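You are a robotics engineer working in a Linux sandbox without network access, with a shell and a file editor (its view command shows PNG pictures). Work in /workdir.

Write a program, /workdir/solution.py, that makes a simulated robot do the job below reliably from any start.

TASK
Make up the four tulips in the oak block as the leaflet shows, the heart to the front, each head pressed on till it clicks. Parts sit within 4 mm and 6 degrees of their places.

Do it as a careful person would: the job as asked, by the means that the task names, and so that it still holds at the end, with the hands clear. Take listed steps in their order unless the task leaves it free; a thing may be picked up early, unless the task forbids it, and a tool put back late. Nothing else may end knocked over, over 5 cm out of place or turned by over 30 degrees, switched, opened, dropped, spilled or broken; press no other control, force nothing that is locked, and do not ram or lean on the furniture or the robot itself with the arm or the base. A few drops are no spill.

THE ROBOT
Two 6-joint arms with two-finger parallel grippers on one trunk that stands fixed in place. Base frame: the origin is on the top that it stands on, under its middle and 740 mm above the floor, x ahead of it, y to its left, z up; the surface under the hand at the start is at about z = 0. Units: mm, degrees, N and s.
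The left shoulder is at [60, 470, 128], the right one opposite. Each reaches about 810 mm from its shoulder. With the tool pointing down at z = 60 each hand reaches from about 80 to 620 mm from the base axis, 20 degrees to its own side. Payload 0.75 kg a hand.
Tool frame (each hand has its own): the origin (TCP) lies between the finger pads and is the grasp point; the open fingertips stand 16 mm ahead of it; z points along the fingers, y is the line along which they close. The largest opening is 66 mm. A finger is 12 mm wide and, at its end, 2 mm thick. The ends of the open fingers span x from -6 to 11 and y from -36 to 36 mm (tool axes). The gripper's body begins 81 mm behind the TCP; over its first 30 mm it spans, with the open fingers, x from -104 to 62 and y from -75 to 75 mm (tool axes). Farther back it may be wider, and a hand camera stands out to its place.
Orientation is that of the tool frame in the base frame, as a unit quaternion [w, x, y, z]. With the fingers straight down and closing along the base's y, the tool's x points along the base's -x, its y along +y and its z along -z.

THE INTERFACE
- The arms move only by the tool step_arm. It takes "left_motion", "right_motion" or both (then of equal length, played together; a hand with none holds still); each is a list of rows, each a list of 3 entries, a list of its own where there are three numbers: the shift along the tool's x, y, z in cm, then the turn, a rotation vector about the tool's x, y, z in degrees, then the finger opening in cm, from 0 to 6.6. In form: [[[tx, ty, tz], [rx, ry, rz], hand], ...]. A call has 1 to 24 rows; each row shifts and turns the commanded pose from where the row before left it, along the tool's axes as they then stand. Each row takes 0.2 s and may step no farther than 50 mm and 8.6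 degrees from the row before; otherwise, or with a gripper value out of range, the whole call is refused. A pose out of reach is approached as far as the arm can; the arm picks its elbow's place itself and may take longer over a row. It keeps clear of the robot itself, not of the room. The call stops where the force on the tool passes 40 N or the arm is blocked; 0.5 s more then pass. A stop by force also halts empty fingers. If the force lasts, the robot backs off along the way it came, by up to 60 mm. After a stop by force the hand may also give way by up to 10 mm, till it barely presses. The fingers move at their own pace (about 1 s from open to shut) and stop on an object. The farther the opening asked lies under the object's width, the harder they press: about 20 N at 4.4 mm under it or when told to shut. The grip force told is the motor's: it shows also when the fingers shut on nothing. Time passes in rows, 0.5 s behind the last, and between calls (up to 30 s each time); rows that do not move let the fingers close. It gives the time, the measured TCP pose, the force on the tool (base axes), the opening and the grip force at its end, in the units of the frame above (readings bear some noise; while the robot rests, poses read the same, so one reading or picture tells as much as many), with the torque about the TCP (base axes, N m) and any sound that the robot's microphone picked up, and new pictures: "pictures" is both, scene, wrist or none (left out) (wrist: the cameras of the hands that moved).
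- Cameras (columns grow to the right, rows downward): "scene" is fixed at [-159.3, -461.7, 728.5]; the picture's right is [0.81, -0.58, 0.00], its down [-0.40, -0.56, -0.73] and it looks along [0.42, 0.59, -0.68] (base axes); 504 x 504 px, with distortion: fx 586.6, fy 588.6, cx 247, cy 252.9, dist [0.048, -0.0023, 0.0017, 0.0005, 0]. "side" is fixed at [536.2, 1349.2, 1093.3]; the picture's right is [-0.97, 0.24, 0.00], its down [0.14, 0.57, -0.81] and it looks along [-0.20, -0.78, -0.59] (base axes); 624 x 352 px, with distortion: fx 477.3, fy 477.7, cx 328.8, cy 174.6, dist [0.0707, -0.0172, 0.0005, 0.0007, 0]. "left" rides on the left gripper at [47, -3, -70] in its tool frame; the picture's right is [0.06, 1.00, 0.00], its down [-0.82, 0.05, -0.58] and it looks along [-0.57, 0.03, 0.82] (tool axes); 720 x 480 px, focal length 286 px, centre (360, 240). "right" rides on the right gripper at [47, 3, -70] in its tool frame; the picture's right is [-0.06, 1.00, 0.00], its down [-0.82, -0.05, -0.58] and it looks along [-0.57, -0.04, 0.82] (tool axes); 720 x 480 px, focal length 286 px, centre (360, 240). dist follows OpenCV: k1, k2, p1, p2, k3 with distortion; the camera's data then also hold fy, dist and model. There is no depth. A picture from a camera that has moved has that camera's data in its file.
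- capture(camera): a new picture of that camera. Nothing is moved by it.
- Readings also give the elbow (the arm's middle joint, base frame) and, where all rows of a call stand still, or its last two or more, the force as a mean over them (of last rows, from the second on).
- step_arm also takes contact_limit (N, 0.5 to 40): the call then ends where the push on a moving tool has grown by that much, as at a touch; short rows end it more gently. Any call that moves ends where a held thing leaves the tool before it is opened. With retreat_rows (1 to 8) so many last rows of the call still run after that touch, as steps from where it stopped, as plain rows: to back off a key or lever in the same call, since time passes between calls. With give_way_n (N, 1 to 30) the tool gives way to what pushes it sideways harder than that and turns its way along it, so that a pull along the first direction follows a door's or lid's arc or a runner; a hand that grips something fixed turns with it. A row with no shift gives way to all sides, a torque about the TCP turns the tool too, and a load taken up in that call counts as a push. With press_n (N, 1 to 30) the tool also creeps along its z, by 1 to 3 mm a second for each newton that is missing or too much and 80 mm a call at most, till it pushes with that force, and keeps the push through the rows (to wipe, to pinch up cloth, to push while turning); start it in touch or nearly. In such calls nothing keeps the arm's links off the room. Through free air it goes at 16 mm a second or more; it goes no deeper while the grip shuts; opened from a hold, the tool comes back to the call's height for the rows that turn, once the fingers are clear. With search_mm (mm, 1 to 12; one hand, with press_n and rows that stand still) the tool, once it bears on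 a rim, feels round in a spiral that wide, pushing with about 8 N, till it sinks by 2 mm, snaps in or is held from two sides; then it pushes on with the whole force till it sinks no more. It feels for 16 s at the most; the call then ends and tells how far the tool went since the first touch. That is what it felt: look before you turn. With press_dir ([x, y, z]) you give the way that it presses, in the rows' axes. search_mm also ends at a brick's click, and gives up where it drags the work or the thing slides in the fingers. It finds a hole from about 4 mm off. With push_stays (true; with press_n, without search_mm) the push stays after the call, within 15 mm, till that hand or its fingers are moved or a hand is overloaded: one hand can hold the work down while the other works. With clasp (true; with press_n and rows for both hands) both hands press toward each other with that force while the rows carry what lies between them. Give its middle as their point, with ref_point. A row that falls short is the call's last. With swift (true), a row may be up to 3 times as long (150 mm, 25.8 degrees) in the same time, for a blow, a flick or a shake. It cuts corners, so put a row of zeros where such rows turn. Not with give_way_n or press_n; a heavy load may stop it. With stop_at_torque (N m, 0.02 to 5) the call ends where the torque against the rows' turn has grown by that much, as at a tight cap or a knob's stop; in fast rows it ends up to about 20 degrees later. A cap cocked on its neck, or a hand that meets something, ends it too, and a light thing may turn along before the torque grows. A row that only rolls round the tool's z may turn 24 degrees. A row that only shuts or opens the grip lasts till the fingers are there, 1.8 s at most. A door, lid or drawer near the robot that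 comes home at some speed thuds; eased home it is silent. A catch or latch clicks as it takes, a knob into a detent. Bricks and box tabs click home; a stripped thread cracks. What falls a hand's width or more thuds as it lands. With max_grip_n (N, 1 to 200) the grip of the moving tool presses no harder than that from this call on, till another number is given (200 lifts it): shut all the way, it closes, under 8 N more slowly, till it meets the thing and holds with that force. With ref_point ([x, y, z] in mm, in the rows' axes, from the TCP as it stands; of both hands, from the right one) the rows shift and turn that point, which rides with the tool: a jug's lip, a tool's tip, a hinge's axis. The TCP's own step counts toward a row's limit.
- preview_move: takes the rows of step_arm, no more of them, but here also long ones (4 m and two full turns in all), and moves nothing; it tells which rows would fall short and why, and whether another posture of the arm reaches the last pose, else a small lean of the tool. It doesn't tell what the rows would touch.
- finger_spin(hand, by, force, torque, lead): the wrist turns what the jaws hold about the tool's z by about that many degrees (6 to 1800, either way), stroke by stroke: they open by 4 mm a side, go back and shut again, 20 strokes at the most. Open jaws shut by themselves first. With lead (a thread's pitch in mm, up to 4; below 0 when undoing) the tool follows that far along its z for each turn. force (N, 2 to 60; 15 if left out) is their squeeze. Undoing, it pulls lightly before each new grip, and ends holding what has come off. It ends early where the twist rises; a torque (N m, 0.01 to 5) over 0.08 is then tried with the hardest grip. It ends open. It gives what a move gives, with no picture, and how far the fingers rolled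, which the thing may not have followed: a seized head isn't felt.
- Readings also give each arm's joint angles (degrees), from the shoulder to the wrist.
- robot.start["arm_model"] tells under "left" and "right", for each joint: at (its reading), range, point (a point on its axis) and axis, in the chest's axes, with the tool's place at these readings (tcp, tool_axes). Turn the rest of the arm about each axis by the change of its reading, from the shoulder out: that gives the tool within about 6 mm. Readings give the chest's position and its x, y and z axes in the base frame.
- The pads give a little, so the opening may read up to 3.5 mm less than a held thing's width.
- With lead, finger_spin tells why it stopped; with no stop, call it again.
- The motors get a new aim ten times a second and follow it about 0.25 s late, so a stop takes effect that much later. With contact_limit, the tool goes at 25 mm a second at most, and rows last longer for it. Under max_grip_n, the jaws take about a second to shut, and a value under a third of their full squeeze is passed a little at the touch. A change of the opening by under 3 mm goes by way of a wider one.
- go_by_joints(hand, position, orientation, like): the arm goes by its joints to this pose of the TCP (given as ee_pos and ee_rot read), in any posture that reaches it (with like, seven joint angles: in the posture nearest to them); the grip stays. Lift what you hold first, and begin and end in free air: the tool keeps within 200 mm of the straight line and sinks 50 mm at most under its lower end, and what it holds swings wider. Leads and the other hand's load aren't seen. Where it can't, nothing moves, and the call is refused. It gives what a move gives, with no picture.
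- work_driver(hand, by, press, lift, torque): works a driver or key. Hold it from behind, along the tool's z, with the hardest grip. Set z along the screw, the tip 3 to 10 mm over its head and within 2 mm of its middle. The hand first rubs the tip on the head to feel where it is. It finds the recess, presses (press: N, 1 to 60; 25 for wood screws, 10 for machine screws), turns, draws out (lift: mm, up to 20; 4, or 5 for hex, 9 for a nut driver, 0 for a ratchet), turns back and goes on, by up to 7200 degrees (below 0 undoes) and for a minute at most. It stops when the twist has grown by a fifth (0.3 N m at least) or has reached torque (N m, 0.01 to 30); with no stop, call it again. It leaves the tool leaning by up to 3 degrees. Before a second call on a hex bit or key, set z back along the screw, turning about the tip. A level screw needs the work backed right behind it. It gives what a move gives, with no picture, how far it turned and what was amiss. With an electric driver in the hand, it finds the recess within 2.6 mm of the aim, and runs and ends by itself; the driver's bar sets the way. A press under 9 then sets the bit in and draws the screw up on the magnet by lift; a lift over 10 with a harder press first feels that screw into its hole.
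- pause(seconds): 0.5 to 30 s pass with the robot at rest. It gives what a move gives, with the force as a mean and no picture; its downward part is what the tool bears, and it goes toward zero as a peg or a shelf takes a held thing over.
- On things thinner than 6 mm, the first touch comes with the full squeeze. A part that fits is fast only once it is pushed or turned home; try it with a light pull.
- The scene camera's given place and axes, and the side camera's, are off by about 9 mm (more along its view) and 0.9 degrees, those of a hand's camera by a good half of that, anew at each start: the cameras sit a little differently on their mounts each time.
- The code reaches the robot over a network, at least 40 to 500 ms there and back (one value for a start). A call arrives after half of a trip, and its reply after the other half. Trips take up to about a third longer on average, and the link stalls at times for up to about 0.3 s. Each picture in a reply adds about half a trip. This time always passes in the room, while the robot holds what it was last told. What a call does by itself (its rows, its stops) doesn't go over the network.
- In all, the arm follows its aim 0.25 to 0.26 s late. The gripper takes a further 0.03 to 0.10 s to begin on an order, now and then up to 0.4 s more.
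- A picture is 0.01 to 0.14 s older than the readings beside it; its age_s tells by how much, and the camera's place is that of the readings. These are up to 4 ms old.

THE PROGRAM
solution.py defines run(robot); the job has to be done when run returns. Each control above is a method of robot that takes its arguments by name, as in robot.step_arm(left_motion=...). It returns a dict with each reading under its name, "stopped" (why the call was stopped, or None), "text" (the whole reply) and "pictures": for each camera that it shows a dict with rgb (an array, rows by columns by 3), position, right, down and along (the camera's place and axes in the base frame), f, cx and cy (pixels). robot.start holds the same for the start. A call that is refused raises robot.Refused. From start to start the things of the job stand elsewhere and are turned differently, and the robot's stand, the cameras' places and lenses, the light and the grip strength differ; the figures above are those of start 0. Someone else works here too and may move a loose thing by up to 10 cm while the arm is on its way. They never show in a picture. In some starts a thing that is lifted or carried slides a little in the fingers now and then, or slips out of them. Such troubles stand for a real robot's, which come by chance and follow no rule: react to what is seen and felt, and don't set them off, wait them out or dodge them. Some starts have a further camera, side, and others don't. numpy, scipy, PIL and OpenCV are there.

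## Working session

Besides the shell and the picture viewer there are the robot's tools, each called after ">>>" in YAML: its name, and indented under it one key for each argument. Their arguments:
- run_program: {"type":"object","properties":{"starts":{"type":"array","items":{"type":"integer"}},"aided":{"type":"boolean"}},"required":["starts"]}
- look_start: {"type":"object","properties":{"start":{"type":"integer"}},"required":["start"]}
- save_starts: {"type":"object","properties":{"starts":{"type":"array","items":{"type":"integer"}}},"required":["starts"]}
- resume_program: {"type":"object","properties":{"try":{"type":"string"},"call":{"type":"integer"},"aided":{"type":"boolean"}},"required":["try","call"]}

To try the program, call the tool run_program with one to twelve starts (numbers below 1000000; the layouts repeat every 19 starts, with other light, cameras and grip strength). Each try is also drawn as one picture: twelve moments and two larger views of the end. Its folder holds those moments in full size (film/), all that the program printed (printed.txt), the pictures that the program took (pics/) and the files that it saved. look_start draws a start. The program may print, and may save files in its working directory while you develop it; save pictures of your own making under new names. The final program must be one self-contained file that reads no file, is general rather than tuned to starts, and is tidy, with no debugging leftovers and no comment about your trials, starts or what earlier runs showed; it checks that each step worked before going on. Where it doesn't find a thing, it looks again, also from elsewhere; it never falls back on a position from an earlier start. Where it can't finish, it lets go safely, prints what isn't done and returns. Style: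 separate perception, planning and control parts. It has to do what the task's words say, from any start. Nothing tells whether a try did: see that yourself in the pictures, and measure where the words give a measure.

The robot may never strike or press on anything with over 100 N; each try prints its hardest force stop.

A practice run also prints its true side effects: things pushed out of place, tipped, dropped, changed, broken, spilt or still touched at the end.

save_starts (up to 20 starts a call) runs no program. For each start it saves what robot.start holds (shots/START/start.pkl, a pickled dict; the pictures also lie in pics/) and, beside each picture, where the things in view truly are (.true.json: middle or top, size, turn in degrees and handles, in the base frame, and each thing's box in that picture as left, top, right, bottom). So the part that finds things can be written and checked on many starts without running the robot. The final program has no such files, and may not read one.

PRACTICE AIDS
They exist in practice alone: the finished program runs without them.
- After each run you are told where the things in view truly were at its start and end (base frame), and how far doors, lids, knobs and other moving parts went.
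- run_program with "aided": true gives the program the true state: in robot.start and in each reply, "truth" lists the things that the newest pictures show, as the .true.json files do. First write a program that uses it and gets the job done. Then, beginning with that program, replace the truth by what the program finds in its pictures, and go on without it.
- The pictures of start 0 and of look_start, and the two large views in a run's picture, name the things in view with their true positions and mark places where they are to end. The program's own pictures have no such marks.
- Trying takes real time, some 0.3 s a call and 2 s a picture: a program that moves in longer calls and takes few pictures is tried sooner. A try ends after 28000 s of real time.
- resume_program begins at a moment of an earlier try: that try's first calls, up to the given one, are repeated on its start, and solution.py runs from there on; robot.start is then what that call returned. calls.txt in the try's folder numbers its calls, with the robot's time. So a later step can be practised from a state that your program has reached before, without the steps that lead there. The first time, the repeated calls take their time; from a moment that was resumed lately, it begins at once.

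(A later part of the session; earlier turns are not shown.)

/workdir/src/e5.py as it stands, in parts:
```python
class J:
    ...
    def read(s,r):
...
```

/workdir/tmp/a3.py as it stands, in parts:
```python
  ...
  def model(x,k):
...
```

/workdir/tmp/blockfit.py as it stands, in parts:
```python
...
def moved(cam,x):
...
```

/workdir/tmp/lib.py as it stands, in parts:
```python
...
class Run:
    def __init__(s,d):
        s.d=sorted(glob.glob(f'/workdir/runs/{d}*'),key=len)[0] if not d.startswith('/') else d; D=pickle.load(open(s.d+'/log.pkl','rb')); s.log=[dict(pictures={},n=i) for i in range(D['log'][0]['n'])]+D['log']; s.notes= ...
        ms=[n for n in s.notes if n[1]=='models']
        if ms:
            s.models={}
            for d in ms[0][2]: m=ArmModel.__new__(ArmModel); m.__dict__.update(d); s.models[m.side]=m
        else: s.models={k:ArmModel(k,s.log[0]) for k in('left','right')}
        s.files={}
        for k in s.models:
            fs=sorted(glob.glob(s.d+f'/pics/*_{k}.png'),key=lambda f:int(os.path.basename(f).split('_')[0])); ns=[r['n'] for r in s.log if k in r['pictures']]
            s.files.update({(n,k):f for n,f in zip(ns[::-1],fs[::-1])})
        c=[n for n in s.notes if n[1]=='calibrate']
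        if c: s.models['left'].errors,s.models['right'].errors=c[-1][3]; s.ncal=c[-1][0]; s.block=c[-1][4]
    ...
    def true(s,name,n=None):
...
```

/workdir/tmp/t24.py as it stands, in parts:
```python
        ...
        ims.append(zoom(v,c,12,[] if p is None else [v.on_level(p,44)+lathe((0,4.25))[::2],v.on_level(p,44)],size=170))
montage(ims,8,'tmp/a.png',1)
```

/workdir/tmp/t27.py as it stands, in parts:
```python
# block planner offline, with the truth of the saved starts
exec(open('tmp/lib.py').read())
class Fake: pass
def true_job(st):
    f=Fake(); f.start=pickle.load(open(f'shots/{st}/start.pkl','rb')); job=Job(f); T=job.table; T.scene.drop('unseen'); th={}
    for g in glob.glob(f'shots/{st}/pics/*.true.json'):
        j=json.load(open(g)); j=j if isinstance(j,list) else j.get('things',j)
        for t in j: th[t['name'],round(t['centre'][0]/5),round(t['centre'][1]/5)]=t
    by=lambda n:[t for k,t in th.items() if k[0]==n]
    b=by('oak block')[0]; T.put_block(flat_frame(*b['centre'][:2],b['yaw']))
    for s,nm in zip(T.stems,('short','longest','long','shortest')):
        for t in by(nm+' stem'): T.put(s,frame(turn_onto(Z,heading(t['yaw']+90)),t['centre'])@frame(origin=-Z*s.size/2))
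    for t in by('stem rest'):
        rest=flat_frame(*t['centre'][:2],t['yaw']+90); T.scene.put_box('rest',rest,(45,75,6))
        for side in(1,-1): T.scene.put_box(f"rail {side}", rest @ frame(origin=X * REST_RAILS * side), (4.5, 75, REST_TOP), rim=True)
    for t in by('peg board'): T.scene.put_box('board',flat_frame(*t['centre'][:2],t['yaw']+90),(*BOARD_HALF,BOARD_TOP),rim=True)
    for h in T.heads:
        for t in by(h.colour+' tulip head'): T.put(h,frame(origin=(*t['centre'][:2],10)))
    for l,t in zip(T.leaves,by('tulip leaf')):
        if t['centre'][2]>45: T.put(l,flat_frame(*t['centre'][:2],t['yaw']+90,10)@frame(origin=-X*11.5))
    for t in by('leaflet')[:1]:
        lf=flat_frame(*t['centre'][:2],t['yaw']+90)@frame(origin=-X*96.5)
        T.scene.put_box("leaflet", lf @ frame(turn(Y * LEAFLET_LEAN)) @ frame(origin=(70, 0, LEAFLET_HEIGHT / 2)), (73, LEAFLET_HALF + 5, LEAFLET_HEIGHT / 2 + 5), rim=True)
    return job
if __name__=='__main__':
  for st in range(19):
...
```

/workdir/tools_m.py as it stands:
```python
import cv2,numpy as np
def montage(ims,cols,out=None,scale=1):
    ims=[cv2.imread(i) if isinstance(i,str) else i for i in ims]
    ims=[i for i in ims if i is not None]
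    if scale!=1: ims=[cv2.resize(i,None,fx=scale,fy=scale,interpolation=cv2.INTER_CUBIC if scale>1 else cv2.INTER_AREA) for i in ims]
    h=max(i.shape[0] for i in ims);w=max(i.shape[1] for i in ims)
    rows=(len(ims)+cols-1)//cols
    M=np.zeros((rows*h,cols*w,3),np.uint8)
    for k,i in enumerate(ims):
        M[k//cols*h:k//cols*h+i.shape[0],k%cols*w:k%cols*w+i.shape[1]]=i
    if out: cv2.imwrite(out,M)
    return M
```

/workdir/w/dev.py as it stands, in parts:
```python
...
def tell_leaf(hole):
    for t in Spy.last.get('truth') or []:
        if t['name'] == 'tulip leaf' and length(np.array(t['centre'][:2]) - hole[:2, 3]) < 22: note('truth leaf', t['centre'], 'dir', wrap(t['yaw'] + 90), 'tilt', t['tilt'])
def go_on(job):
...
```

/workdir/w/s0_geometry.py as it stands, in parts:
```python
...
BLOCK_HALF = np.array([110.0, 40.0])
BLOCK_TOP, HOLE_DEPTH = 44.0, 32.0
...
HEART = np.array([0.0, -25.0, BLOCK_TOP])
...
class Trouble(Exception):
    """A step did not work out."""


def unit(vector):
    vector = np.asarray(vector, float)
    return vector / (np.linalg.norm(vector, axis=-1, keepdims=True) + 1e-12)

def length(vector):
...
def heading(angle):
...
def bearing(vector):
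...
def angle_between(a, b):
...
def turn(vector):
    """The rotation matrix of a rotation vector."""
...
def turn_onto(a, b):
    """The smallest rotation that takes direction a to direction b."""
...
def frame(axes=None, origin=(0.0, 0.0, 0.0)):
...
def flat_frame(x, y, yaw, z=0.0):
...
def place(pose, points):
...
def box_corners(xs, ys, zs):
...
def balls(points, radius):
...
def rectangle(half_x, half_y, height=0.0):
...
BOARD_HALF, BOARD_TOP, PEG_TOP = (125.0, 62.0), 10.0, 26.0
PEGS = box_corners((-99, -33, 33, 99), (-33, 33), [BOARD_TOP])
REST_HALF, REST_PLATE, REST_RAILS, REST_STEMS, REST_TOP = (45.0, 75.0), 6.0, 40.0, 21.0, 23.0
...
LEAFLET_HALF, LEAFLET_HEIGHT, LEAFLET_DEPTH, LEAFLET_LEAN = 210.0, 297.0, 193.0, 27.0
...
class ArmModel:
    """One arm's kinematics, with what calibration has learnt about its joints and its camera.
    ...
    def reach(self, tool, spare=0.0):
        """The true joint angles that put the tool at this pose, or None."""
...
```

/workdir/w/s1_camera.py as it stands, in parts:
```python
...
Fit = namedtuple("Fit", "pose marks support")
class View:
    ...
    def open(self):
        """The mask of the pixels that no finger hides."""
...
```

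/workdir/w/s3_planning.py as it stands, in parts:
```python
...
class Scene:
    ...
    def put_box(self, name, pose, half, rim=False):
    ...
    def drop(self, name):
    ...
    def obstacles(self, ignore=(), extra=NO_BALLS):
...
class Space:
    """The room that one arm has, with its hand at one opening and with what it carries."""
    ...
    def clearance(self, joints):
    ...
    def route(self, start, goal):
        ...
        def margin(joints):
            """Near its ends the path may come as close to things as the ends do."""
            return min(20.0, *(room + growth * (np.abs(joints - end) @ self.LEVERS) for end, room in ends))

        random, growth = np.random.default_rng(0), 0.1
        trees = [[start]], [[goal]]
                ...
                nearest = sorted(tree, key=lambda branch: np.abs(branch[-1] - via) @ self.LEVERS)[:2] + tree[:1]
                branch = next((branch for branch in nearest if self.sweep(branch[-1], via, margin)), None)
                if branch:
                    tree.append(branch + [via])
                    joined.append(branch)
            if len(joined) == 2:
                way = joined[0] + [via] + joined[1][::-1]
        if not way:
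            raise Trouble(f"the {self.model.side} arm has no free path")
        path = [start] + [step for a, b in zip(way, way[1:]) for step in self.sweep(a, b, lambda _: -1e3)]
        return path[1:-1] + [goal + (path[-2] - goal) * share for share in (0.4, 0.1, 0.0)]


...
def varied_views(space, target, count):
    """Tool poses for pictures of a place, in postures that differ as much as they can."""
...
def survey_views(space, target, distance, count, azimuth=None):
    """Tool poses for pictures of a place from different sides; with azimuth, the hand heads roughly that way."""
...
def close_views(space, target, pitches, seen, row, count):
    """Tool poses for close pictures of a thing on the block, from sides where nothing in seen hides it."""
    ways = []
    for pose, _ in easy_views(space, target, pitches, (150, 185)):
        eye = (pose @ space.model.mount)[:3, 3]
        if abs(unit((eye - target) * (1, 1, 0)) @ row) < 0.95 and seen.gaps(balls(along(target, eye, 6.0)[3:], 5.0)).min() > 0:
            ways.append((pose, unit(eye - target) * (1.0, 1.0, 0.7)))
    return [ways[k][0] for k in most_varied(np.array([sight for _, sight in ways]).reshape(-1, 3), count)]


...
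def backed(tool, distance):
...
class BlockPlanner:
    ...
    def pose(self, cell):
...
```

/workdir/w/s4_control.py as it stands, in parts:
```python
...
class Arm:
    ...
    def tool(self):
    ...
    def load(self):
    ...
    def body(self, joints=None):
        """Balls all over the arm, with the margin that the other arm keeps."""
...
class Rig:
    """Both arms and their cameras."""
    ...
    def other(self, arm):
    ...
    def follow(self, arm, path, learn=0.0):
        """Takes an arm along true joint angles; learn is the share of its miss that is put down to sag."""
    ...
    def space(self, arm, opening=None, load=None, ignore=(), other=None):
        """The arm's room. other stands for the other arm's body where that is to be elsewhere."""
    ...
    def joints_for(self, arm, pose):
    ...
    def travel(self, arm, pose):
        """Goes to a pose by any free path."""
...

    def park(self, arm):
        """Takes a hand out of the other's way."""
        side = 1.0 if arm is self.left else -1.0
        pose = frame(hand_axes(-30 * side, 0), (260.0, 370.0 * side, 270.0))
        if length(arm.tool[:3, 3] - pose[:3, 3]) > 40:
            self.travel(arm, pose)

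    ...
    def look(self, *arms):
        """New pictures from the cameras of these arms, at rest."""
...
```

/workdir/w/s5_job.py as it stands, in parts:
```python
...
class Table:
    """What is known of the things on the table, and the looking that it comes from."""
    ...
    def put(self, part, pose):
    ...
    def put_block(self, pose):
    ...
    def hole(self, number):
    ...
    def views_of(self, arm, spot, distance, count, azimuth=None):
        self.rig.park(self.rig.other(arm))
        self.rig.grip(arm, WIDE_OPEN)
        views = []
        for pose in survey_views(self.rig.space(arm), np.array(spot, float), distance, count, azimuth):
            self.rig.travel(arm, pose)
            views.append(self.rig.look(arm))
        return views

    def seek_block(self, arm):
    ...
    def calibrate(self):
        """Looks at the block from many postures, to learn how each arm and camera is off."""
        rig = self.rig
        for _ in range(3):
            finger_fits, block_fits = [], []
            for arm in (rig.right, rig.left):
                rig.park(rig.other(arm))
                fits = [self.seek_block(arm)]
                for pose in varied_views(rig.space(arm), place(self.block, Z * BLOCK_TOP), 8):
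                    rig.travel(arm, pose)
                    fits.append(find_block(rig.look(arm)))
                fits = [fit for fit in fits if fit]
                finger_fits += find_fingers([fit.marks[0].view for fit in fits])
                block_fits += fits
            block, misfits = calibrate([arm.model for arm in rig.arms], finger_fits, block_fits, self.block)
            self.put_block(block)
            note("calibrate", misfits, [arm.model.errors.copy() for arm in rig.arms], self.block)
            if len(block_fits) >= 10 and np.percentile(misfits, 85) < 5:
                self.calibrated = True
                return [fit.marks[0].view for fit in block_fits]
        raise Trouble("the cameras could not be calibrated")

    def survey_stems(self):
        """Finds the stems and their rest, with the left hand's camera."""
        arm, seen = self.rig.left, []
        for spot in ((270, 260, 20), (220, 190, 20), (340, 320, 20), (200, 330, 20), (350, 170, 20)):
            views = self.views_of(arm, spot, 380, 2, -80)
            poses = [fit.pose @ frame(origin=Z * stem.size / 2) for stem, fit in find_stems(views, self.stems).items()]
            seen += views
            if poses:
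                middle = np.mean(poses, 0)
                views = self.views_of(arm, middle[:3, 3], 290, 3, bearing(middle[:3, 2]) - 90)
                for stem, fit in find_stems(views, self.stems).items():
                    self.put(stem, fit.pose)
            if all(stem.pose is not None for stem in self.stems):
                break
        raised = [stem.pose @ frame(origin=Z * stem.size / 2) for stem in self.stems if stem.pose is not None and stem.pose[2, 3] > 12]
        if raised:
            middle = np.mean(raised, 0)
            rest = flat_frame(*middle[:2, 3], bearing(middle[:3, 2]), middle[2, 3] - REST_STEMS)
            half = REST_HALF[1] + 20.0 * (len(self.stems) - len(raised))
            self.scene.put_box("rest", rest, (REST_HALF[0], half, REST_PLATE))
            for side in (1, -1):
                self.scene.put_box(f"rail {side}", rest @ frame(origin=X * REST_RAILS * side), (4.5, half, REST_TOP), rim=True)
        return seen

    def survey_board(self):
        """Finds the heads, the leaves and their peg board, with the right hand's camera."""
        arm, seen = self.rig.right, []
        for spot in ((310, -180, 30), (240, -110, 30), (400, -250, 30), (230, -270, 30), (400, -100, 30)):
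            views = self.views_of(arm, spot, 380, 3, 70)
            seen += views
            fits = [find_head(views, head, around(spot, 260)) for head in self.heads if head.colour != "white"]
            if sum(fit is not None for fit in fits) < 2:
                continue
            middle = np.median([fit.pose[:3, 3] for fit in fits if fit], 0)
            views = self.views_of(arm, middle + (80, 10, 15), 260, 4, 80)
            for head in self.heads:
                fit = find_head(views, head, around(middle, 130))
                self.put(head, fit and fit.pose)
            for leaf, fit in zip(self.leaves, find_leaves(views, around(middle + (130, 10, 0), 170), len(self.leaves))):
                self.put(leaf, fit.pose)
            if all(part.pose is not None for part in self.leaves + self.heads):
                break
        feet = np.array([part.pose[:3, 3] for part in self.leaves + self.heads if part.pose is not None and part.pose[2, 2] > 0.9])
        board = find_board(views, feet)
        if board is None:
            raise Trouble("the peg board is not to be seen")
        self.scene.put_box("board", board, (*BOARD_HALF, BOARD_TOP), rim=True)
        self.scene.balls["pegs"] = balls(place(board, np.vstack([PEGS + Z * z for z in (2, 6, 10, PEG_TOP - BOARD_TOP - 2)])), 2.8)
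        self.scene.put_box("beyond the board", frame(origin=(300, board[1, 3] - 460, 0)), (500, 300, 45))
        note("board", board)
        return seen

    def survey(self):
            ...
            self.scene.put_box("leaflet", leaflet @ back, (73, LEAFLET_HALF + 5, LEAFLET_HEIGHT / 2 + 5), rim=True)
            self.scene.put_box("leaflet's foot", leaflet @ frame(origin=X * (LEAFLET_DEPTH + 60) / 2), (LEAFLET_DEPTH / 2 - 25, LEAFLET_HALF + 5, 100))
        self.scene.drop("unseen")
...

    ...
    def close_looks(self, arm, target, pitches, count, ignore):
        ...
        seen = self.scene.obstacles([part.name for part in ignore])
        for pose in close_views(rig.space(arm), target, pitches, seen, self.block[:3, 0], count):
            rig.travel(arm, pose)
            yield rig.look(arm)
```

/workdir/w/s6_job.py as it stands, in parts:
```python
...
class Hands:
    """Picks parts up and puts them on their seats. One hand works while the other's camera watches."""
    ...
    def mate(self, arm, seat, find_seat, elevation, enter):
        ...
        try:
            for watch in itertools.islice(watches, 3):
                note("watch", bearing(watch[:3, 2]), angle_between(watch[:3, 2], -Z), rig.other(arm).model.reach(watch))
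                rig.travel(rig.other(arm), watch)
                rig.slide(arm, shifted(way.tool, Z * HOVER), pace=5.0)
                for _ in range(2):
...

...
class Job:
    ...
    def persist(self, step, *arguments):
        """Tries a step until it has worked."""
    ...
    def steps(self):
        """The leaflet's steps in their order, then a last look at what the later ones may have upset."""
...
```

```bash
cd /workdir; cat > tmp/t28.py <<'E'
exec(open('tmp/t27.py').read().split("if __name__")[0])
def topview(job,extra=(),title=''):
    im=np.full((420,560,3),255,np.uint8); f=lambda p:(int(280-p[1]*0.62),int(410-p[0]*0.62))
    for n,(T,h) in job.rig.scene.boxes.items():
        if n=='table': continue
        P=place(T,box_corners((-h[0],h[0]),(-h[1],h[1]),(-h[2],h[2]))); cv2.polylines(im,[cv2.convexHull(np.array([f(p) for p in P]))],True,(0,0,200) if n=='block' else (90,90,90))
    for n,B in job.rig.scene.balls.items():
        for b in B:
            if b[3]>0: cv2.circle(im,f(b),max(1,int(b[3]*.62)),(0,140,0))
    cv2.circle(im,f(place(job.table.block,HEART)),4,(0,0,255),-1)
    for T in extra: cv2.polylines(im,[np.array([f(p) for p in place(T,rectangle(*BLOCK_HALF))])],True,(220,120,0))
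    cv2.putText(im,title,(5,20),0,.7,(0,0,0))
    return im
if __name__=='__main__':
    ims=[]
    for st in map(int,sys.argv[1:]):
        job=true_job(st); ims.append(topview(job,title=str(st))); print(st,job.table.block[:2,3],bearing(job.table.block[:3,0]))
    montage(ims,3,'tmp/a.png',.9)
E
python3 tmp/t28.py 1 7 16 4 11 8 15 10 18
```

```text
1 [325.   7.] -174.0
7 [332. 139.] 1.0
16 [302. -81.] -4.0
4 [290.  61.] -81.0
11 [312.  71.] -178.0
8 [273. -43.] 13.0
15 [248.  70.] -50.0
10 [286. 116.] -124.0
18 [287. 112.] 173.0
```

View /workdir/tmp/a.png

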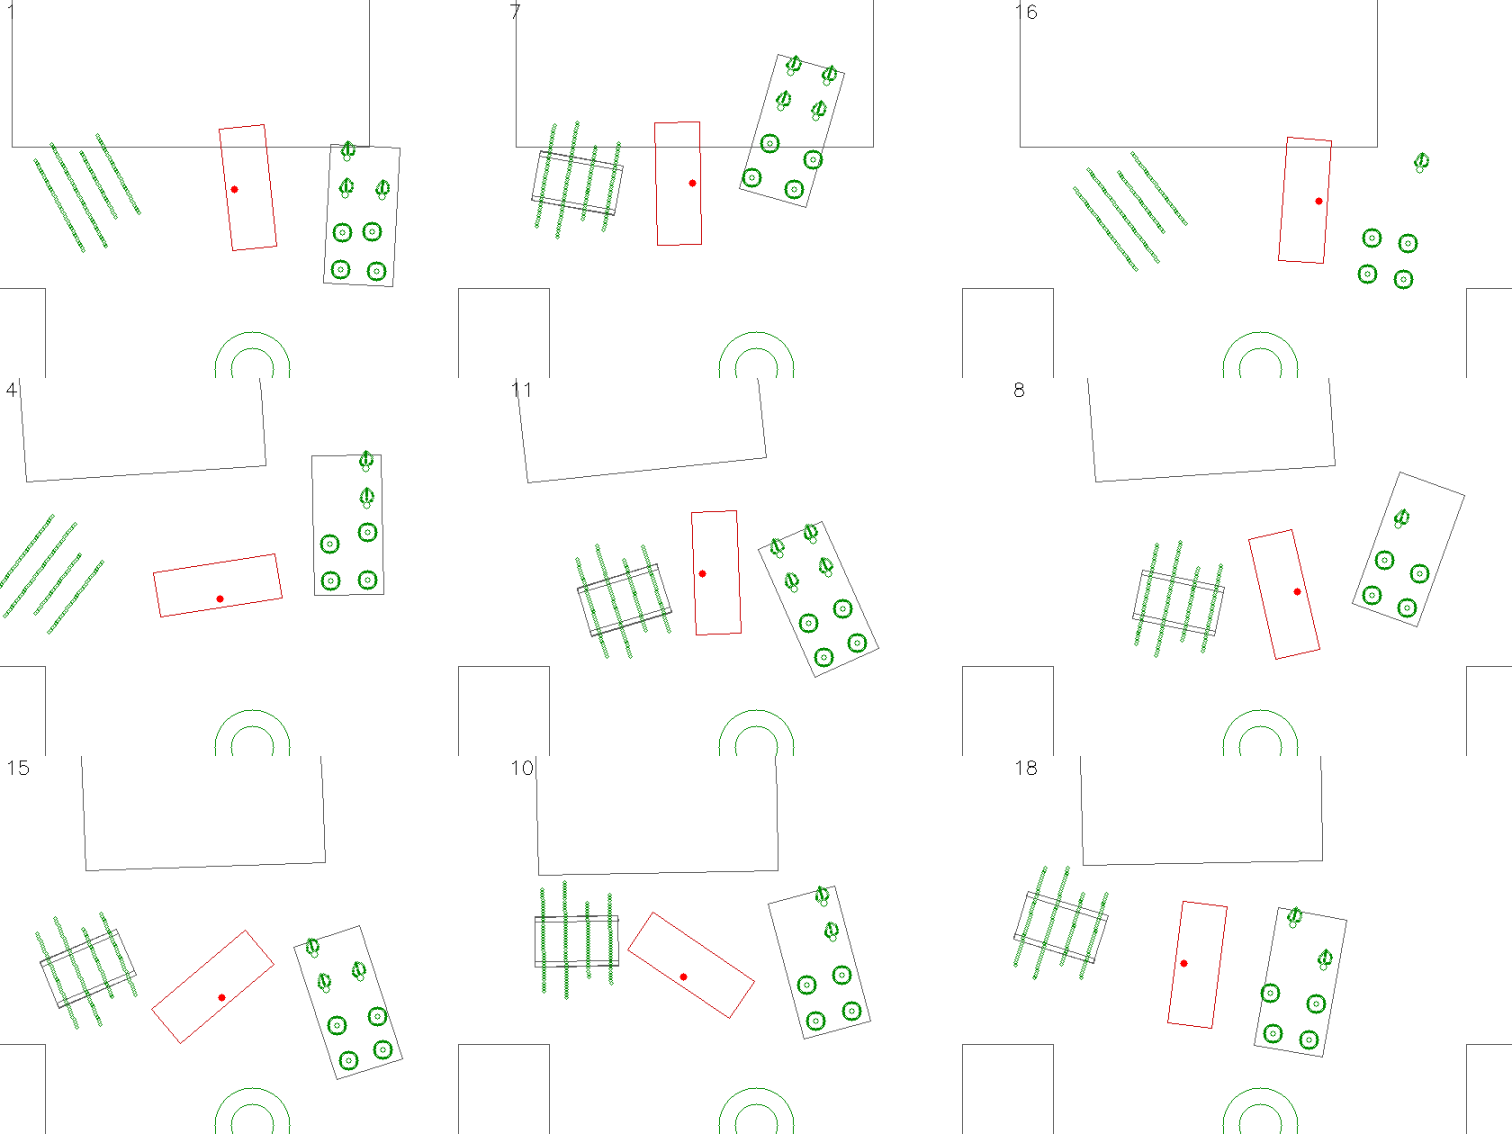

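```bash
cd /workdir; cat > tmp/lay3.py <<'E'
# gather the true start layouts from shots and runs
exec(open('tmp/lib.py').read())
L={}
def add(st,t):
    d=L.setdefault(st%19,[])
    if not any(u['name']==t['name'] and (t['name']!='tulip leaf' or length(np.subtract(u['centre'],t['centre']))<15) for u in d): d.append(t)
for g in glob.glob('shots/*/pics/*.true.json'):
    j=json.load(open(g)); j=j if isinstance(j,list) else j.get('things',j)
    if int(g.split('/')[1])<19:
        for t in j: add(int(g.split('/')[1]),t)
for d in glob.glob('runs/01[01]*')+glob.glob('runs/009*')+glob.glob('runs/006*'):
    if not os.path.exists(d+'/log.pkl'): continue
    try: log=pickle.load(open(d+'/log.pkl','rb'))['log']
    except Exception as e: continue
    for r in log:
        for t in r.get('truth') or []: add(int(d.split('start')[1]),t)
for st in range(19):
    n=[t['name'] for t in L[st]]
    print(st,len(n),[k for k in('leaflet','peg board','stem rest') if k not in n],n.count('tulip leaf'),[(t['centre'],t['yaw'],t.get('size')) for t in L[st] if t['name']=='leaflet'])
pickle.dump(L,open('tmp/lay3.pkl','wb'))
print([t for t in L[0] if t['name']=='tulip leaf'])
E
python3 tmp/lay3.py; ls shots | head -50 | tr '\n' ' '; nproc; free -m
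```

```text
0 17 [] 4 [([548.0, 169.0, 133.0], -90.0, [420.0, 193.0, 265.0])]
1 17 [] 4 [([602.0, 117.0, 133.0], -97.0, [420.0, 193.0, 265.0])]
2 18 [] 4 [([595.0, 119.0, 133.0], -89.0, [420.0, 193.0, 265.0])]
3 17 [] 4 [([618.0, 197.0, 133.0], -89.0, [420.0, 193.0, 265.0])]
4 17 [] 4 [([591.0, 196.0, 133.0], -86.0, [420.0, 193.0, 265.0])]
5 18 [] 4 [([610.0, 118.0, 133.0], -91.0, [420.0, 193.0, 265.0])]
6 18 [] 4 [([613.0, 68.0, 133.0], -94.0, [420.0, 193.0, 265.0])]
7 17 [] 4 [([603.0, 298.0, 133.0], -95.0, [420.0, 193.0, 265.0])]
8 19 [] 4 [([591.0, 87.0, 133.0], -86.0, [420.0, 193.0, 265.0])]
9 17 [] 4 [([588.0, 164.0, 133.0], -91.0, [420.0, 193.0, 265.0])]
10 17 [] 4 [([553.0, 177.0, 133.0], -89.0, [420.0, 193.0, 265.0])]
11 17 [] 4 [([597.0, 206.0, 133.0], -84.0, [420.0, 193.0, 265.0])]
12 19 [] 4 [([561.0, 67.0, 133.0], -87.0, [420.0, 193.0, 265.0])]
13 16 [] 4 [([562.0, 15.0, 133.0], -94.0, [420.0, 193.0, 265.0])]
14 16 ['leaflet'] 4 []
15 16 [] 4 [([564.0, 87.0, 133.0], -88.0, [420.0, 193.0, 265.0])]
16 15 ['leaflet', 'peg board', 'stem rest'] 4 []
17 16 [] 4 [([620.0, 144.0, 133.0], -89.0, [420.0, 193.0, 265.0])]
18 16 [] 4 [([571.0, 104.0, 133.0], -89.0, [420.0, 193.0, 265.0])]
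[{'name': 'tulip leaf', 'centre': [342.0, -136.0, 51.0], 'size': [22.0, 37.0, 82.0], 'yaw': -68.0, 'tilt': 3, 'foot_top_z': [9.0, 93.0], 'box': [277, 157, 288, 171]}, {'name': 'tulip leaf', 'centre': [367.0, -198.0, 51.0], 'size': [22.0, 37.0, 82.0], 'yaw': -68.0, 'tilt': 3, 'foot_top_z': [9.0, 93.0], 'box': [268, 148, 279, 164]}, {'name': 'tulip leaf', 'centre': [404.0, -112.0, 51.0], 'size': [22.0, 37.0, 82.0], 'yaw': -68.0, 'tilt': 3, 'foot_top_z': [9.0, 93.0], 'box': [261, 162, 273, 178]}, {'name': 'tulip leaf', 'centre': [430.0, -183.0, 14.0], 'size': [22.0, 37.0, 82.0], 'yaw': -60.0, 'tilt': 78, 'foot_top_z': [-15.0, 43.0], 'box': [250, 161, 268, 174]}]
0 1 10 11 12 13 14 15 16 17 18 2 3 4 5 6 7 8 9 2
               total        used        free      shared  buff/cache   available
Mem:            3987         392        3333          13         484        3594
Swap:              0           0           0
```

View /workdir/start0/pics/000_scene.png

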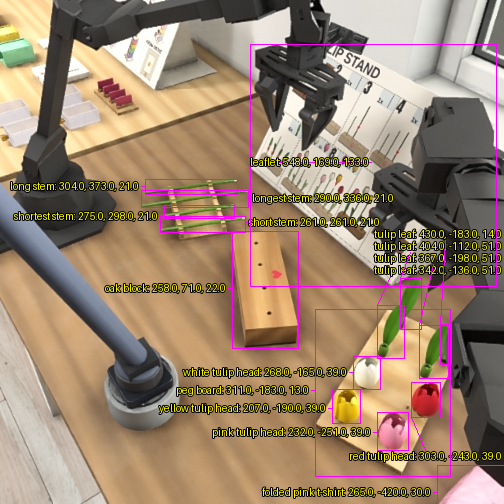

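```bash
cd /workdir; cat > tmp/t29.py <<'E'
exec(open('tmp/lib.py').read())
L=pickle.load(open('tmp/lay3.pkl','rb')); out=[]
for d in sorted(glob.glob('runs/01[15]*')):
    st=int(d.split('start')[1]); N=pickle.load(open(d+'/log.pkl','rb'))['notes']
    for n in N:
        if n[1]=='parts':
            for name,T in n[2]:
                if name.startswith('leaf') and T is not None and T[2,2]<.9:
                    c=place(T,(11.5,0,41)); t=min((t for t in L[st] if t['name']=='tulip leaf'),key=lambda t:length(t['centre']-c))
                    print(d,t['centre'],c,t['yaw'],t['tilt'],'axis',T[:3,2],bearing(T[:3,2]).__round__(),'x',T[:3,0],bearing(T[:3,0]).__round__(),T[:3,3])
for st in range(19): print(st,[(t['centre'],t['yaw'],t['tilt']) for t in L[st] if t['name']=='tulip leaf' and t['tilt']>20])
print([(t['name'],t['centre']) for t in L[16]]); print([(t['name'],t['centre'],t['size']) for st in(2,8,12) for t in L[st] if not any(k in t['name'] for k in('tulip','stem','block','board','leaflet'))])
E
python3 tmp/t29.py
```

```text
runs/011_start2 [414.0, -188.0, 17.0] [ 410.87 -186.7    15.86] -96.0 76 axis [ 0.94 -0.23  0.25] -14 x [ 0.33  0.46 -0.83] 54 [ 368.5  -182.54   15.19]
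runs/011_start4 [445.0, -140.0, 16.0] [ 445.75 -143.26   18.61] -42.0 74 axis [0.63 0.72 0.29] 49 x [ 0.25  0.16 -0.95] 33 [ 417.13 -174.78   17.66]
runs/011_start4 [529.0, -112.0, 6.0] [ 532.32 -117.65    7.5 ] -161.0 81 axis [ 0.48 -0.87  0.14] -61 x [-0.58 -0.43 -0.69] -143 [519.33 -77.16   9.65]
runs/011_start5 [385.0, -283.0, 12.0] [ 391.12 -278.45   12.36] -13.0 67 axis [0.36 0.84 0.41] 67 x [-0.29  0.52 -0.8 ] 120 [ 379.68 -318.78    4.89]
runs/011_start9 [378.0, -200.0, 14.0] [ 386.79 -201.61   14.2 ] 174.0 81 axis [ 0.02 -0.99  0.16] -89 x [-0.56 -0.15 -0.82] -165 [ 392.45 -159.49   16.86]
runs/015_start2 [414.0, -188.0, 17.0] [ 411.37 -186.62   16.24] -96.0 76 axis [ 0.94 -0.23  0.25] -14 x [ 0.33  0.46 -0.83] 54 [ 368.99 -182.53   15.55]
runs/015_start4 [445.0, -140.0, 16.0] [ 445.56 -143.69   18.88] -42.0 74 axis [0.63 0.72 0.29] 49 x [ 0.26  0.16 -0.95] 31 [ 416.94 -175.21   18.06]
runs/015_start4 [529.0, -112.0, 6.0] [ 532.68 -118.14    6.98] -161.0 81 axis [ 0.49 -0.86  0.11] -60 x [-0.57 -0.42 -0.7 ] -144 [519.1  -77.92  10.39]
runs/015_start5 [385.0, -283.0, 12.0] [ 391.18 -278.51   13.06] -13.0 67 axis [0.36 0.84 0.4 ] 67 x [-0.3   0.51 -0.81] 120 [ 379.71 -318.87    5.8 ]
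runs/015_start9 [378.0, -200.0, 14.0] [ 387.16 -201.42   14.59] 174.0 81 axis [ 0.02 -0.99  0.16] -89 x [-0.55 -0.15 -0.82] -165 [ 392.85 -159.31   17.27]
0 [([430.0, -183.0, 14.0], -60.0, 78)]
1 [([378.0, -249.0, 14.0], -42.0, 73)]
2 [([414.0, -188.0, 17.0], -96.0, 76)]
3 [([302.0, -95.0, 6.0], -96.0, 81)]
4 [([445.0, -140.0, 16.0], -42.0, 74), ([529.0, -112.0, 6.0], -161.0, 81)]
5 [([385.0, -283.0, 12.0], -13.0, 67)]
6 [([322.0, -171.0, 18.0], -129.0, 78)]
7 []
8 [([377.0, -299.0, 20.0], 97.0, 85), ([463.0, -279.0, 19.0], 15.0, 83), ([442.0, -311.0, 18.0], 6.0, 79)]
9 [([378.0, -200.0, 14.0], 174.0, 81)]
10 [([315.0, -64.0, 17.0], 111.0, 77), ([403.0, -51.0, 13.0], -146.0, 103)]
11 []
12 []
13 [([297.0, -232.0, 16.0], -68.0, 75), ([306.0, -293.0, 15.0], -46.0, 73)]
14 []
15 [([363.0, -155.0, 9.0], -138.0, 109)]
16 [([308.0, -218.0, 17.0], -28.0, 76), ([307.0, -268.0, 19.0], -99.0, 80), ([400.0, -235.0, 11.0], 3.0, 92)]
17 [([420.0, -157.0, 15.0], 173.0, 81)]
18 [([297.0, -37.0, 16.0], 46.0, 77), ([364.0, -117.0, 14.0], 65.0, 70)]
[('oak block', [302.0, -81.0, 22.0]), ('short stem', [323.0, 181.0, 21.0]), ('tulip leaf', [308.0, -218.0, 17.0]), ('longest stem', [275.0, 245.0, 21.0]), ('tulip leaf', [307.0, -268.0, 19.0]), ('long stem', [251.0, 277.0, 21.0]), ('tulip leaf', [400.0, -235.0, 11.0]), ('shortest stem', [299.0, 213.0, 21.0]), ('tulip leaf', [369.0, -288.0, 51.0]), ('pink tulip head', [160.0, -257.0, 39.0]), ('white tulip head', [235.0, -201.0, 39.0]), ('yellow tulip head', [170.0, -192.0, 39.0]), ('red tulip head', [225.0, -266.0, 39.0]), ('drawer divider', [395.0, 659.0, 22.0]), ('frosted drawer', [276.0, 665.0, 17.0])]
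[('folded pink t-shirt', [315.0, -470.0, 30.0], [163.0, 178.0, 20.0]), ('frosted drawer', [276.0, 715.0, 17.0], [49.0, 92.0, 33.0]), ('folded pink t-shirt', [315.0, -520.0, 30.0], [163.0, 178.0, 20.0]), ('drawer divider', [395.0, 659.0, 22.0], [42.0, 3.0, 27.0]), ('frosted drawer', [276.0, 665.0, 17.0], [49.0, 92.0, 33.0]), ('folded pink t-shirt', [265.0, -520.0, 30.0], [163.0, 178.0, 20.0]), ('drawer divider', [345.0, 659.0, 22.0], [42.0, 3.0, 27.0]), ('frosted drawer', [226.0, 665.0, 17.0], [49.0, 92.0, 33.0])]
```

```bash
cd /workdir; cat > tmp/dry.py <<'E'
# kinematic dry run of the whole job with the true layouts
exec(open('/workdir/tmp/lib.py').read())
LAY=pickle.load(open('/workdir/tmp/lay3.pkl','rb'))
LAY[14].append(dict(name='leaflet',centre=[580,110,133],yaw=-90))
LAY[16]+= [dict(name='leaflet',centre=[580,110,133],yaw=-90),dict(name='peg board',centre=[263,-238,13],yaw=-99),dict(name='stem rest',centre=[287,229,12],yaw=-53)]
class Fake: pass
V=int(os.environ.get('V',0)); STAT={}
def note(*a):
    if V>1 or (V and a[0] in('grasp','way','watch','swing','stroke','block')) or a[0]=='SETBACK': print('   ',*[x if not isinstance(x,np.ndarray) or x.shape!=(4,4) else x[:3,3] for x in a])
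def tell(*a): pass
tell_leaf=checkpoint=tell
def true_job(st):
    f=Fake(); f.start=pickle.load(open(f'/workdir/shots/{st}/start.pkl','rb')); job=Job(f); T=job.table; T.scene.drop('unseen')
    by=lambda n:[t for t in LAY[st] if t['name']==n]
    b=by('oak block')[0]; T.put_block(flat_frame(*b['centre'][:2],b['yaw']))
    for s,nm in zip(T.stems,('short','longest','long','shortest')):
        for t in by(nm+' stem'): T.put(s,frame(turn_onto(Z,heading(t['yaw']+90)),t['centre'])@frame(origin=-Z*s.size/2))
    for t in by('stem rest'):
        rest=flat_frame(*t['centre'][:2],t['yaw']+90); T.scene.put_box('rest',rest,(45,75,6))
        for side in(1,-1): T.scene.put_box(f"rail {side}", rest @ frame(origin=X * REST_RAILS * side), (4.5, 75, REST_TOP), rim=True)
    for t in by('peg board'):
        board=flat_frame(*t['centre'][:2],t['yaw']+90); T.scene.put_box('board',board,(*BOARD_HALF,BOARD_TOP),rim=True)
        T.scene.balls["pegs"] = balls(place(board, np.vstack([PEGS + Z * z for z in (2, 6, 10, PEG_TOP - BOARD_TOP - 2)])), 2.8)
        T.scene.put_box("beyond the board", frame(origin=(300, board[1, 3] - 460, 0)), (500, 300, 45))
    for h in T.heads:
        for t in by(h.colour+' tulip head'): T.put(h,frame(origin=(*t['centre'][:2],10)))
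    for k,(l,t) in enumerate(zip(T.leaves,by('tulip leaf'))):
        if t['tilt']<20: T.put(l,flat_frame(*t['centre'][:2],t['yaw']+90,10)@frame(origin=-X*11.5))
        else: T.put(l,flat_frame(*t['centre'][:2],t['yaw']+90,t['centre'][2]+1)@frame(turn(Y*t['tilt'])@turn(Z*(30 if k%2 else -30)))@frame(origin=(-11.5,0,-41)))
    for t in by('leaflet')[:1]:
        lf=flat_frame(*t['centre'][:2],t['yaw']+90)@frame(origin=-X*96.5)
        T.scene.put_box("leaflet", lf @ frame(turn(Y * LEAFLET_LEAN)) @ frame(origin=(70, 0, LEAFLET_HEIGHT / 2)), (73, LEAFLET_HALF + 5, LEAFLET_HEIGHT / 2 + 5), rim=True)
        T.scene.put_box("leaflet's foot", lf @ frame(origin=X * (LEAFLET_DEPTH + 60) / 2), (LEAFLET_DEPTH / 2 - 25, LEAFLET_HALF + 5, 100))
    return job
def stat(k,v): STAT.setdefault(k,[]).append(v)
def _follow(s,arm,path,learn=0): arm.read=np.array(path[-1]); arm.aim=arm.read.copy(); stat('rows',len(path)+8)
def _carry(s,poses,forces):
    for arm in s.arms: arm.read=[s.joints_for(arm,p) for p in poses[arm]][-1]
def _grip(s,arm,opening,force=200.):
    arm.opening=opening; arm.width=opening if opening or arm.part is None else arm.part.width; return arm.width
Rig.follow=_follow; Rig.carry=_carry; Rig.grip=_grip; Rig.look=lambda s,*a:None; Rig.send=lambda s,*a,**k:None
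Rig.nudge=lambda s,arm,pose,*a,**k:s.follow(arm,[s.joints_for(arm,pose)])
def _press(s,arm,most): s.snaps+=1; return True
Rig.press=_press
find_again=lambda v,part:Fit(part.pose,[],1.0)
Table.seek_block=lambda s,arm:None; Table.survey=lambda s:None
Hands.see_held=lambda *a,**k:True
find_hole=lambda views,guess:guess
find_stem_top=lambda views,stem:stem.pose@frame(origin=Z*stem.size)
_cl=Table.close_looks
def _close(s,arm,target,pitches,count,ignore):
    L=list(_cl(s,arm,target,pitches,count,ignore)); stat('views '+type(ignore[0]).__name__,len(L)); return L
Table.close_looks=_close
stem_excess=lambda v,s:0.0
refit_block=lambda views,guess:Fit(guess,[],1.0)
fit_part=lambda views,part,pose,*a:Fit(pose,[],1.0)
_rng=np.random.default_rng(1); _seen=set()
def _thr(views,hole,highest):
    leaf=min((l for l in JOB.table.leaves if l.fitted),key=lambda l:length(l.pose[:3,3]-hole[:3,3]))
    if leaf.name in _seen: return Fit(leaf.pose,[],1.0)
    _seen.add(leaf.name); return Fit(leaf.pose@flat_frame(0,0,_rng.uniform(-90,90)),[],1.0)
find_threaded_leaf=_thr
_bring=Hands.bring
def _b(s,arm,seat,el):
    way,w=_bring(s,arm,seat,el); w=list(itertools.islice(w,3)); stat('watch',len(w)); stat('depth',round(seat.most-way.depth)); stat('arm',arm.side[0]); return way,iter(w)
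Hands.bring=_b
def dry(st,block=None,clear=False):
    global JOB; STAT.clear(); _seen.clear(); t0=time.process_time(); JOB=job=true_job(st); res='ok'
    if block is not None: job.table.put_block(flat_frame(*block))
    for name,step,*a in list(job.steps())[2 if block is not None else 0:]:
        if V: print(' ',name)
        try: job.persist(step,*a)
        except Trouble as e: res=f'FAILED {name}: {e}'; break
    print(st,res,job.table.block[:2,3].round(),'cpu %.0f'%(time.process_time()-t0),'rows',sum(STAT.pop('rows',[])),' '.join(k.split()[-1]+':'+(',' if k=='depth' else '').join(map(str,v)) for k,v in STAT.items()),flush=True)
if __name__=='__main__':
    for a in sys.argv[1:]:
        a=[float(x) for x in a.split(',')]; dry(int(a[0]),a[1:] or None)
E
(V=1 timeout 500 python3 tmp/dry.py 2 2>&1 | cut -c1-220 | tail -90)
```

```text
  looking over the table
  turning the block
    block [358.  13.   0.] 19.0 31.144983544705877 5.315072906367325
    stroke Hold(left_end=-1, rolled=None) 5 (array([[  0.,   1.,   0., 310.],
       [ -1.,   0.,   0.,   1.],
       [  0.,   0.,   1.,   0.],
       [  0.,   0.,   0.,   1.]]), [0, 0])
    block [310.   1.   0.] 2.842170943040401e-14 5.315072906367276 5.315072906367276
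  stem 1
    grasp [(np.float64(-4.236018678136055), 'left', '161 mm stem', [22, 61, -20, 13, 2.8333333333333335])]
    way -2.7850866914223076 9.999999999999998 11.0 [ 80.79  28.41 101.4  -66.5   72.48 126.34]
    watch 108.0 40.000000000136595 [ 47.2   24.7   78.8   39.87  61.07 -75.89]
  stem 2
    grasp [(np.float64(1.9666973719013194), 'left', '211 mm stem', [34, 56, -20, 8, 0.0])]
    way -4.9375 -2.0000000000000004 19.5 [ 79.68  28.25  95.73 -65.75  62.66 114.22]
    watch 124.0 40.000000000136595 [ 43.61  30.68  73.1   41.42  73.33 -91.73]
  stem 3
    grasp [(np.float64(1.1985185155499913), 'left', '186 mm stem', [24, 56, -20, 8, 0.8333333333333334])]
    way -2.007557637692429 16.0 11.0 [ 81.01  48.82  59.5  -55.64  85.42 109.05]
    watch 140.0 40.000000000136595 [  39.17   34.38   66.74   39.17   88.33 -105.39]
  stem 4
    grasp [(np.float64(-0.9811121463575971), 'left', '136 mm stem', [38, 56, -20, 13, 1.3333333333333333])]
    way -6.0 -14.000000000000002 28.0 [ 81.01  39.82  73.17 -63.03  58.9   98.23]
    watch 108.0 40.000000000136595 [ 33.97   9.01 106.85  45.27  60.44 -95.99]
  leaf 1
    grasp [(np.float64(-2.9328565673736104), 'right', 'leaf 1', [11, 66, 30, 9, 1.6130952380952381]), (np.float64(-4.0534035944123055), 'right', 'leaf 4', [9, 30, 0, 12, 3.041666666666667])]
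    way 12.000201887692192 24.0 18.0 [ 80.81  28.5   79.33 -72.98  53.09  94.87]
    watch -68.0 54.00000000008327 [ 43.73 -22.46 135.25  52.37  24.82 -64.5 ]
    swing 38.872107553911064 left 54.0 -29.436053776955532 9.436053776955532
  leaf 4
    grasp [(np.float64(-3.779439009938499), 'right', 'leaf 4', [11, 38, 0, 9, 2.220238095238095]), (np.float64(-4.051358988591965), 'right', 'leaf 3', [9, 38, -10, 12, 2.553571428571429])]
    way -5.180000000000001 6.000000000000001 102.0 [ 71.74   9.86  97.25 -39.59  61.73  81.62]
    watch -124.0 54.000000000083276 [ 40.68  36.14  63.14  54.89  79.19 -93.67]
    SETBACK thread_leaf (3,) the right arm has no free path
    SETBACK thread_leaf (3,) the right arm has no free path
    SETBACK thread_leaf (3,) the right arm has no free path
    SETBACK thread_leaf (3,) the right arm has no free path
    SETBACK thread_leaf (3,) the right arm has no free path
    SETBACK thread_leaf (3,) the right arm has no free path
2 FAILED leaf 4: the right arm has no free path [310.   1.] cpu 73 rows 3064 watch:333333 depth:17,8,17,0,109,0 arm:llllrr Stem:4444 Leaf:45
```

```bash
cd /workdir; cat > tmp/t30.py <<'E'
exec(open('/workdir/tmp/dry.py').read().split("if __name__")[0])
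import traceback
def who(space_rig,arm,joints):
    out=[]
    sc=space_rig.scene; names=set(sc.boxes)|set(sc.balls)
    for n in names:
        ob=sc.obstacles(names-{n,'table'},np.array([[0,0,3000.,1]])); out.append((round(Space(arm.model,ob,arm.width,arm.load).clearance(joints),1),n))
    ob=sc.obstacles(names-{'table'},space_rig.other(arm).body()); out.append((round(Space(arm.model,ob,arm.width,arm.load).clearance(joints),1),'other'))
    return sorted(out)[:3]
_tr=Rig.travel
def tr(s,arm,pose):
    try: _tr(s,arm,pose)
    except Trouble:
        print([f.name for f in traceback.extract_stack()][-5:],arm.joints,who(s,arm,arm.joints),s.joints_for(arm,pose),who(s,arm,s.joints_for(arm,pose)),arm.tool[:3,3],pose[:3,3],s.other(arm).tool[:3,3]); sys.exit()
Rig.travel=tr
if __name__=='__main__':
  a=[float(x) for x in sys.argv[1].split(',')]; dry(int(a[0]),a[1:] or None)
E
timeout 500 python3 tmp/t30.py 2
```

```text
['point_leaf', 'see_leaf', '_close', 'close_looks', 'tr'] [ 76.78  11.4  106.39 -43.97  56.86  93.95] [(np.float64(25.3), '186 mm stem'), (np.float64(27.8), '136 mm stem'), (np.float64(32.8), 'leaf 4')] [ 84.16  44.61  50.96 -47.76 113.71 115.91] [(np.float64(26.3), '211 mm stem'), (np.float64(27.4), 'trunk'), (np.float64(28.1), '186 mm stem')] [269.87 -84.22 113.03] [241.49 -26.37 156.1 ] [260. 370. 270.]
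```

```bash
cd /workdir; python3 - <<'E'
import re
def sub(f,a,b,c=1):
    s=open(f).read(); assert a in s,(f,a); open(f,'w').write(s.replace(a,b,c))
sub('w/s0_geometry.py','''    """A step did not work out."""
''','''    """A step did not work out."""


class NoPath(Trouble):
    """An arm has no free path to where it should go, and has not moved."""
''')
sub('w/s3_planning.py','''            return min(20.0, *(room + growth * (np.abs(joints - end) @ self.LEVERS) for end, room in ends))

        random, growth = np.random.default_rng(0), 0.1''','''            return min(8.0 + 120.0 * growth, *(room + growth * (np.abs(joints - end) @ self.LEVERS) for end, room in ends))

        random, growth = np.random.default_rng(0), 0.1''')
sub('w/s3_planning.py','''raise Trouble(f"the {self.model.side} arm has no free path")''','''raise NoPath(f"the {self.model.side} arm has no free path")''')
sub('w/s3_planning.py','''        if abs(unit((eye - target) * (1, 1, 0)) @ row) < 0.95 and seen''','''        own_side = backed(pose, ArmModel.HAND)[1, 3] * space.model.mirror < 40
        if own_side and abs(unit((eye - target) * (1, 1, 0)) @ row) < 0.95 and seen''')
sub('w/s4_control.py','''    def park(self, arm):''','''    def visit(self, arm, poses):
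        """Goes to each of these poses to which there is a path, and yields there."""
        for pose in poses:
            try:
                self.travel(arm, pose)
            except NoPath:
                continue
            yield pose

    def park(self, arm):''')
sub('w/s5_job.py','''        views = []
        for pose in survey_views(self.rig.space(arm), np.array(spot, float), distance, count, azimuth):
            self.rig.travel(arm, pose)
            views.append(self.rig.look(arm))
        return views
''','''        poses = survey_views(self.rig.space(arm), np.array(spot, float), distance, count, azimuth)
        return [self.rig.look(arm) for _ in self.rig.visit(arm, poses)]
''')
sub('w/s5_job.py','''                for pose in varied_views(rig.space(arm), place(self.block, Z * BLOCK_TOP), 8):
                    rig.travel(arm, pose)
                    fits''','''                for _ in rig.visit(arm, varied_views(rig.space(arm), place(self.block, Z * BLOCK_TOP), 8)):
                    fits''')
sub('w/s5_job.py','''        for pose in close_views(rig.space(arm), target, pitches, seen, self.block[:3, 0], count):
            rig.travel(arm, pose)
            yield''','''        for _ in rig.visit(arm, close_views(rig.space(arm), target, pitches, seen, self.block[:3, 0], count)):
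            yield''')
sub('w/s6_job.py','''            for watch in itertools.islice(watches, 3):
                note("watch", bearing(watch[:3, 2]), angle_between(watch[:3, 2], -Z), rig.other(arm).model.reach(watch))
                rig.travel(rig.other(arm), watch)
''','''            for watch in rig.visit(rig.other(arm), itertools.islice(watches, 3)):
                note("watch", bearing(watch[:3, 2]), angle_between(watch[:3, 2], -Z), rig.other(arm).model.reach(watch))
''')
E
(V=1 timeout 550 python3 tmp/dry.py 2 2>&1 | cut -c1-200 | tail -52 | sed 's/np.float64//g; s/\(\.[0-9][0-9]\)[0-9]*/\1/g')
```

```text
       [  0.,   0.,   0.,   1.]]), [0, 0])
    block [310.   1.   0.] 2.84e-14 5.31 5.31
  stem 1
    grasp [((-4.23), 'left', '161 mm stem', [22, 61, -20, 13, 2.83])]
    way -2.78 9.99 11.0 [ 80.79  28.41 101.4  -66.5   72.48 126.34]
    watch 108.0 40.00 [ 47.2   24.7   78.8   39.87  61.07 -75.89]
  stem 2
    grasp [((1.96), 'left', '211 mm stem', [34, 56, -20, 8, 0.0])]
    way -4.93 -2.00 19.5 [ 79.68  28.25  95.73 -65.75  62.66 114.22]
    watch 124.0 40.00 [ 43.61  30.68  73.1   41.42  73.33 -91.73]
  stem 3
    grasp [((1.19), 'left', '186 mm stem', [24, 56, -20, 8, 0.83])]
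    way -2.00 16.0 11.0 [ 81.01  48.82  59.5  -55.64  85.42 109.05]
    watch 140.0 40.00 [  39.17   34.38   66.74   39.17   88.33 -105.39]
  stem 4
    grasp [((-0.98), 'left', '136 mm stem', [38, 56, -20, 13, 1.33])]
    way -6.0 -14.00 28.0 [ 81.01  39.82  73.17 -63.03  58.9   98.23]
    watch 108.0 40.00 [ 33.97   9.01 106.85  45.27  60.44 -95.99]
  leaf 1
    grasp [((-2.93), 'right', 'leaf 1', [11, 66, 30, 9, 1.61]), ((-4.05), 'right', 'leaf 4', [9, 30, 0, 12, 3.04])]
    way 12.00 24.0 18.0 [ 80.81  28.5   79.33 -72.98  53.09  94.87]
    watch -68.0 54.00 [ 43.73 -22.46 135.25  52.37  24.82 -64.5 ]
    SETBACK thread_leaf (0,) the leaf 1 is not in its place
Traceback (most recent call last):
  File "/workdir/tmp/dry.py", line 77, in <module>
    a=[float(x) for x in a.split(',')]; dry(int(a[0]),a[1:] or None)
                                        ~~~^^^^^^^^^^^^^^^^^^^^^^^^^
  File "/workdir/tmp/dry.py", line 72, in dry
    try: job.persist(step,*a)
         ~~~~~~~~~~~^^^^^^^^^
  File "/workdir/w/s6_job.py", line 304, in persist
    return step(*arguments)
  File "/workdir/w/s6_job.py", line 380, in thread_leaf
    arm = hands.take([leaf for leaf in table.leaves if not leaf.fitted], seat)
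  File "/workdir/w/s6_job.py", line 75, in take
    self.table.search(part)
    ~~~~~~~~~~~~~~~~~^^^^^^
  File "/workdir/w/s5_job.py", line 167, in search
    self.rescan(part, spot, 330, 200)
    ~~~~~~~~~~~^^^^^^^^^^^^^^^^^^^^^^
  File "/workdir/w/s5_job.py", line 157, in rescan
    for fit in find_leaves(views, region, len(self.leaves)):
               ~~~~~~~~~~~^^^^^^^^^^^^^^^^^^^^^^^^^^^^^^^^^
  File "/workdir/w/s2_parts.py", line 175, in find_leaves
    leaf, silhouettes = Leaf(0), Silhouettes(views)
                                 ~~~~~~~~~~~^^^^^^^
  File "/workdir/w/s2_parts.py", line 72, in __init__
    mask = green_mask(view)
  File "/workdir/w/s2_parts.py", line 61, in green_mask
    mask = cv2.morphologyEx(is_green(view.colour).astype(np.uint8), cv2.MORPH_CLOSE, np.ones((2, 2), np.uint8))
                                     ^^^^^^^^^^^
AttributeError: 'NoneType' object has no attribute 'colour'
```

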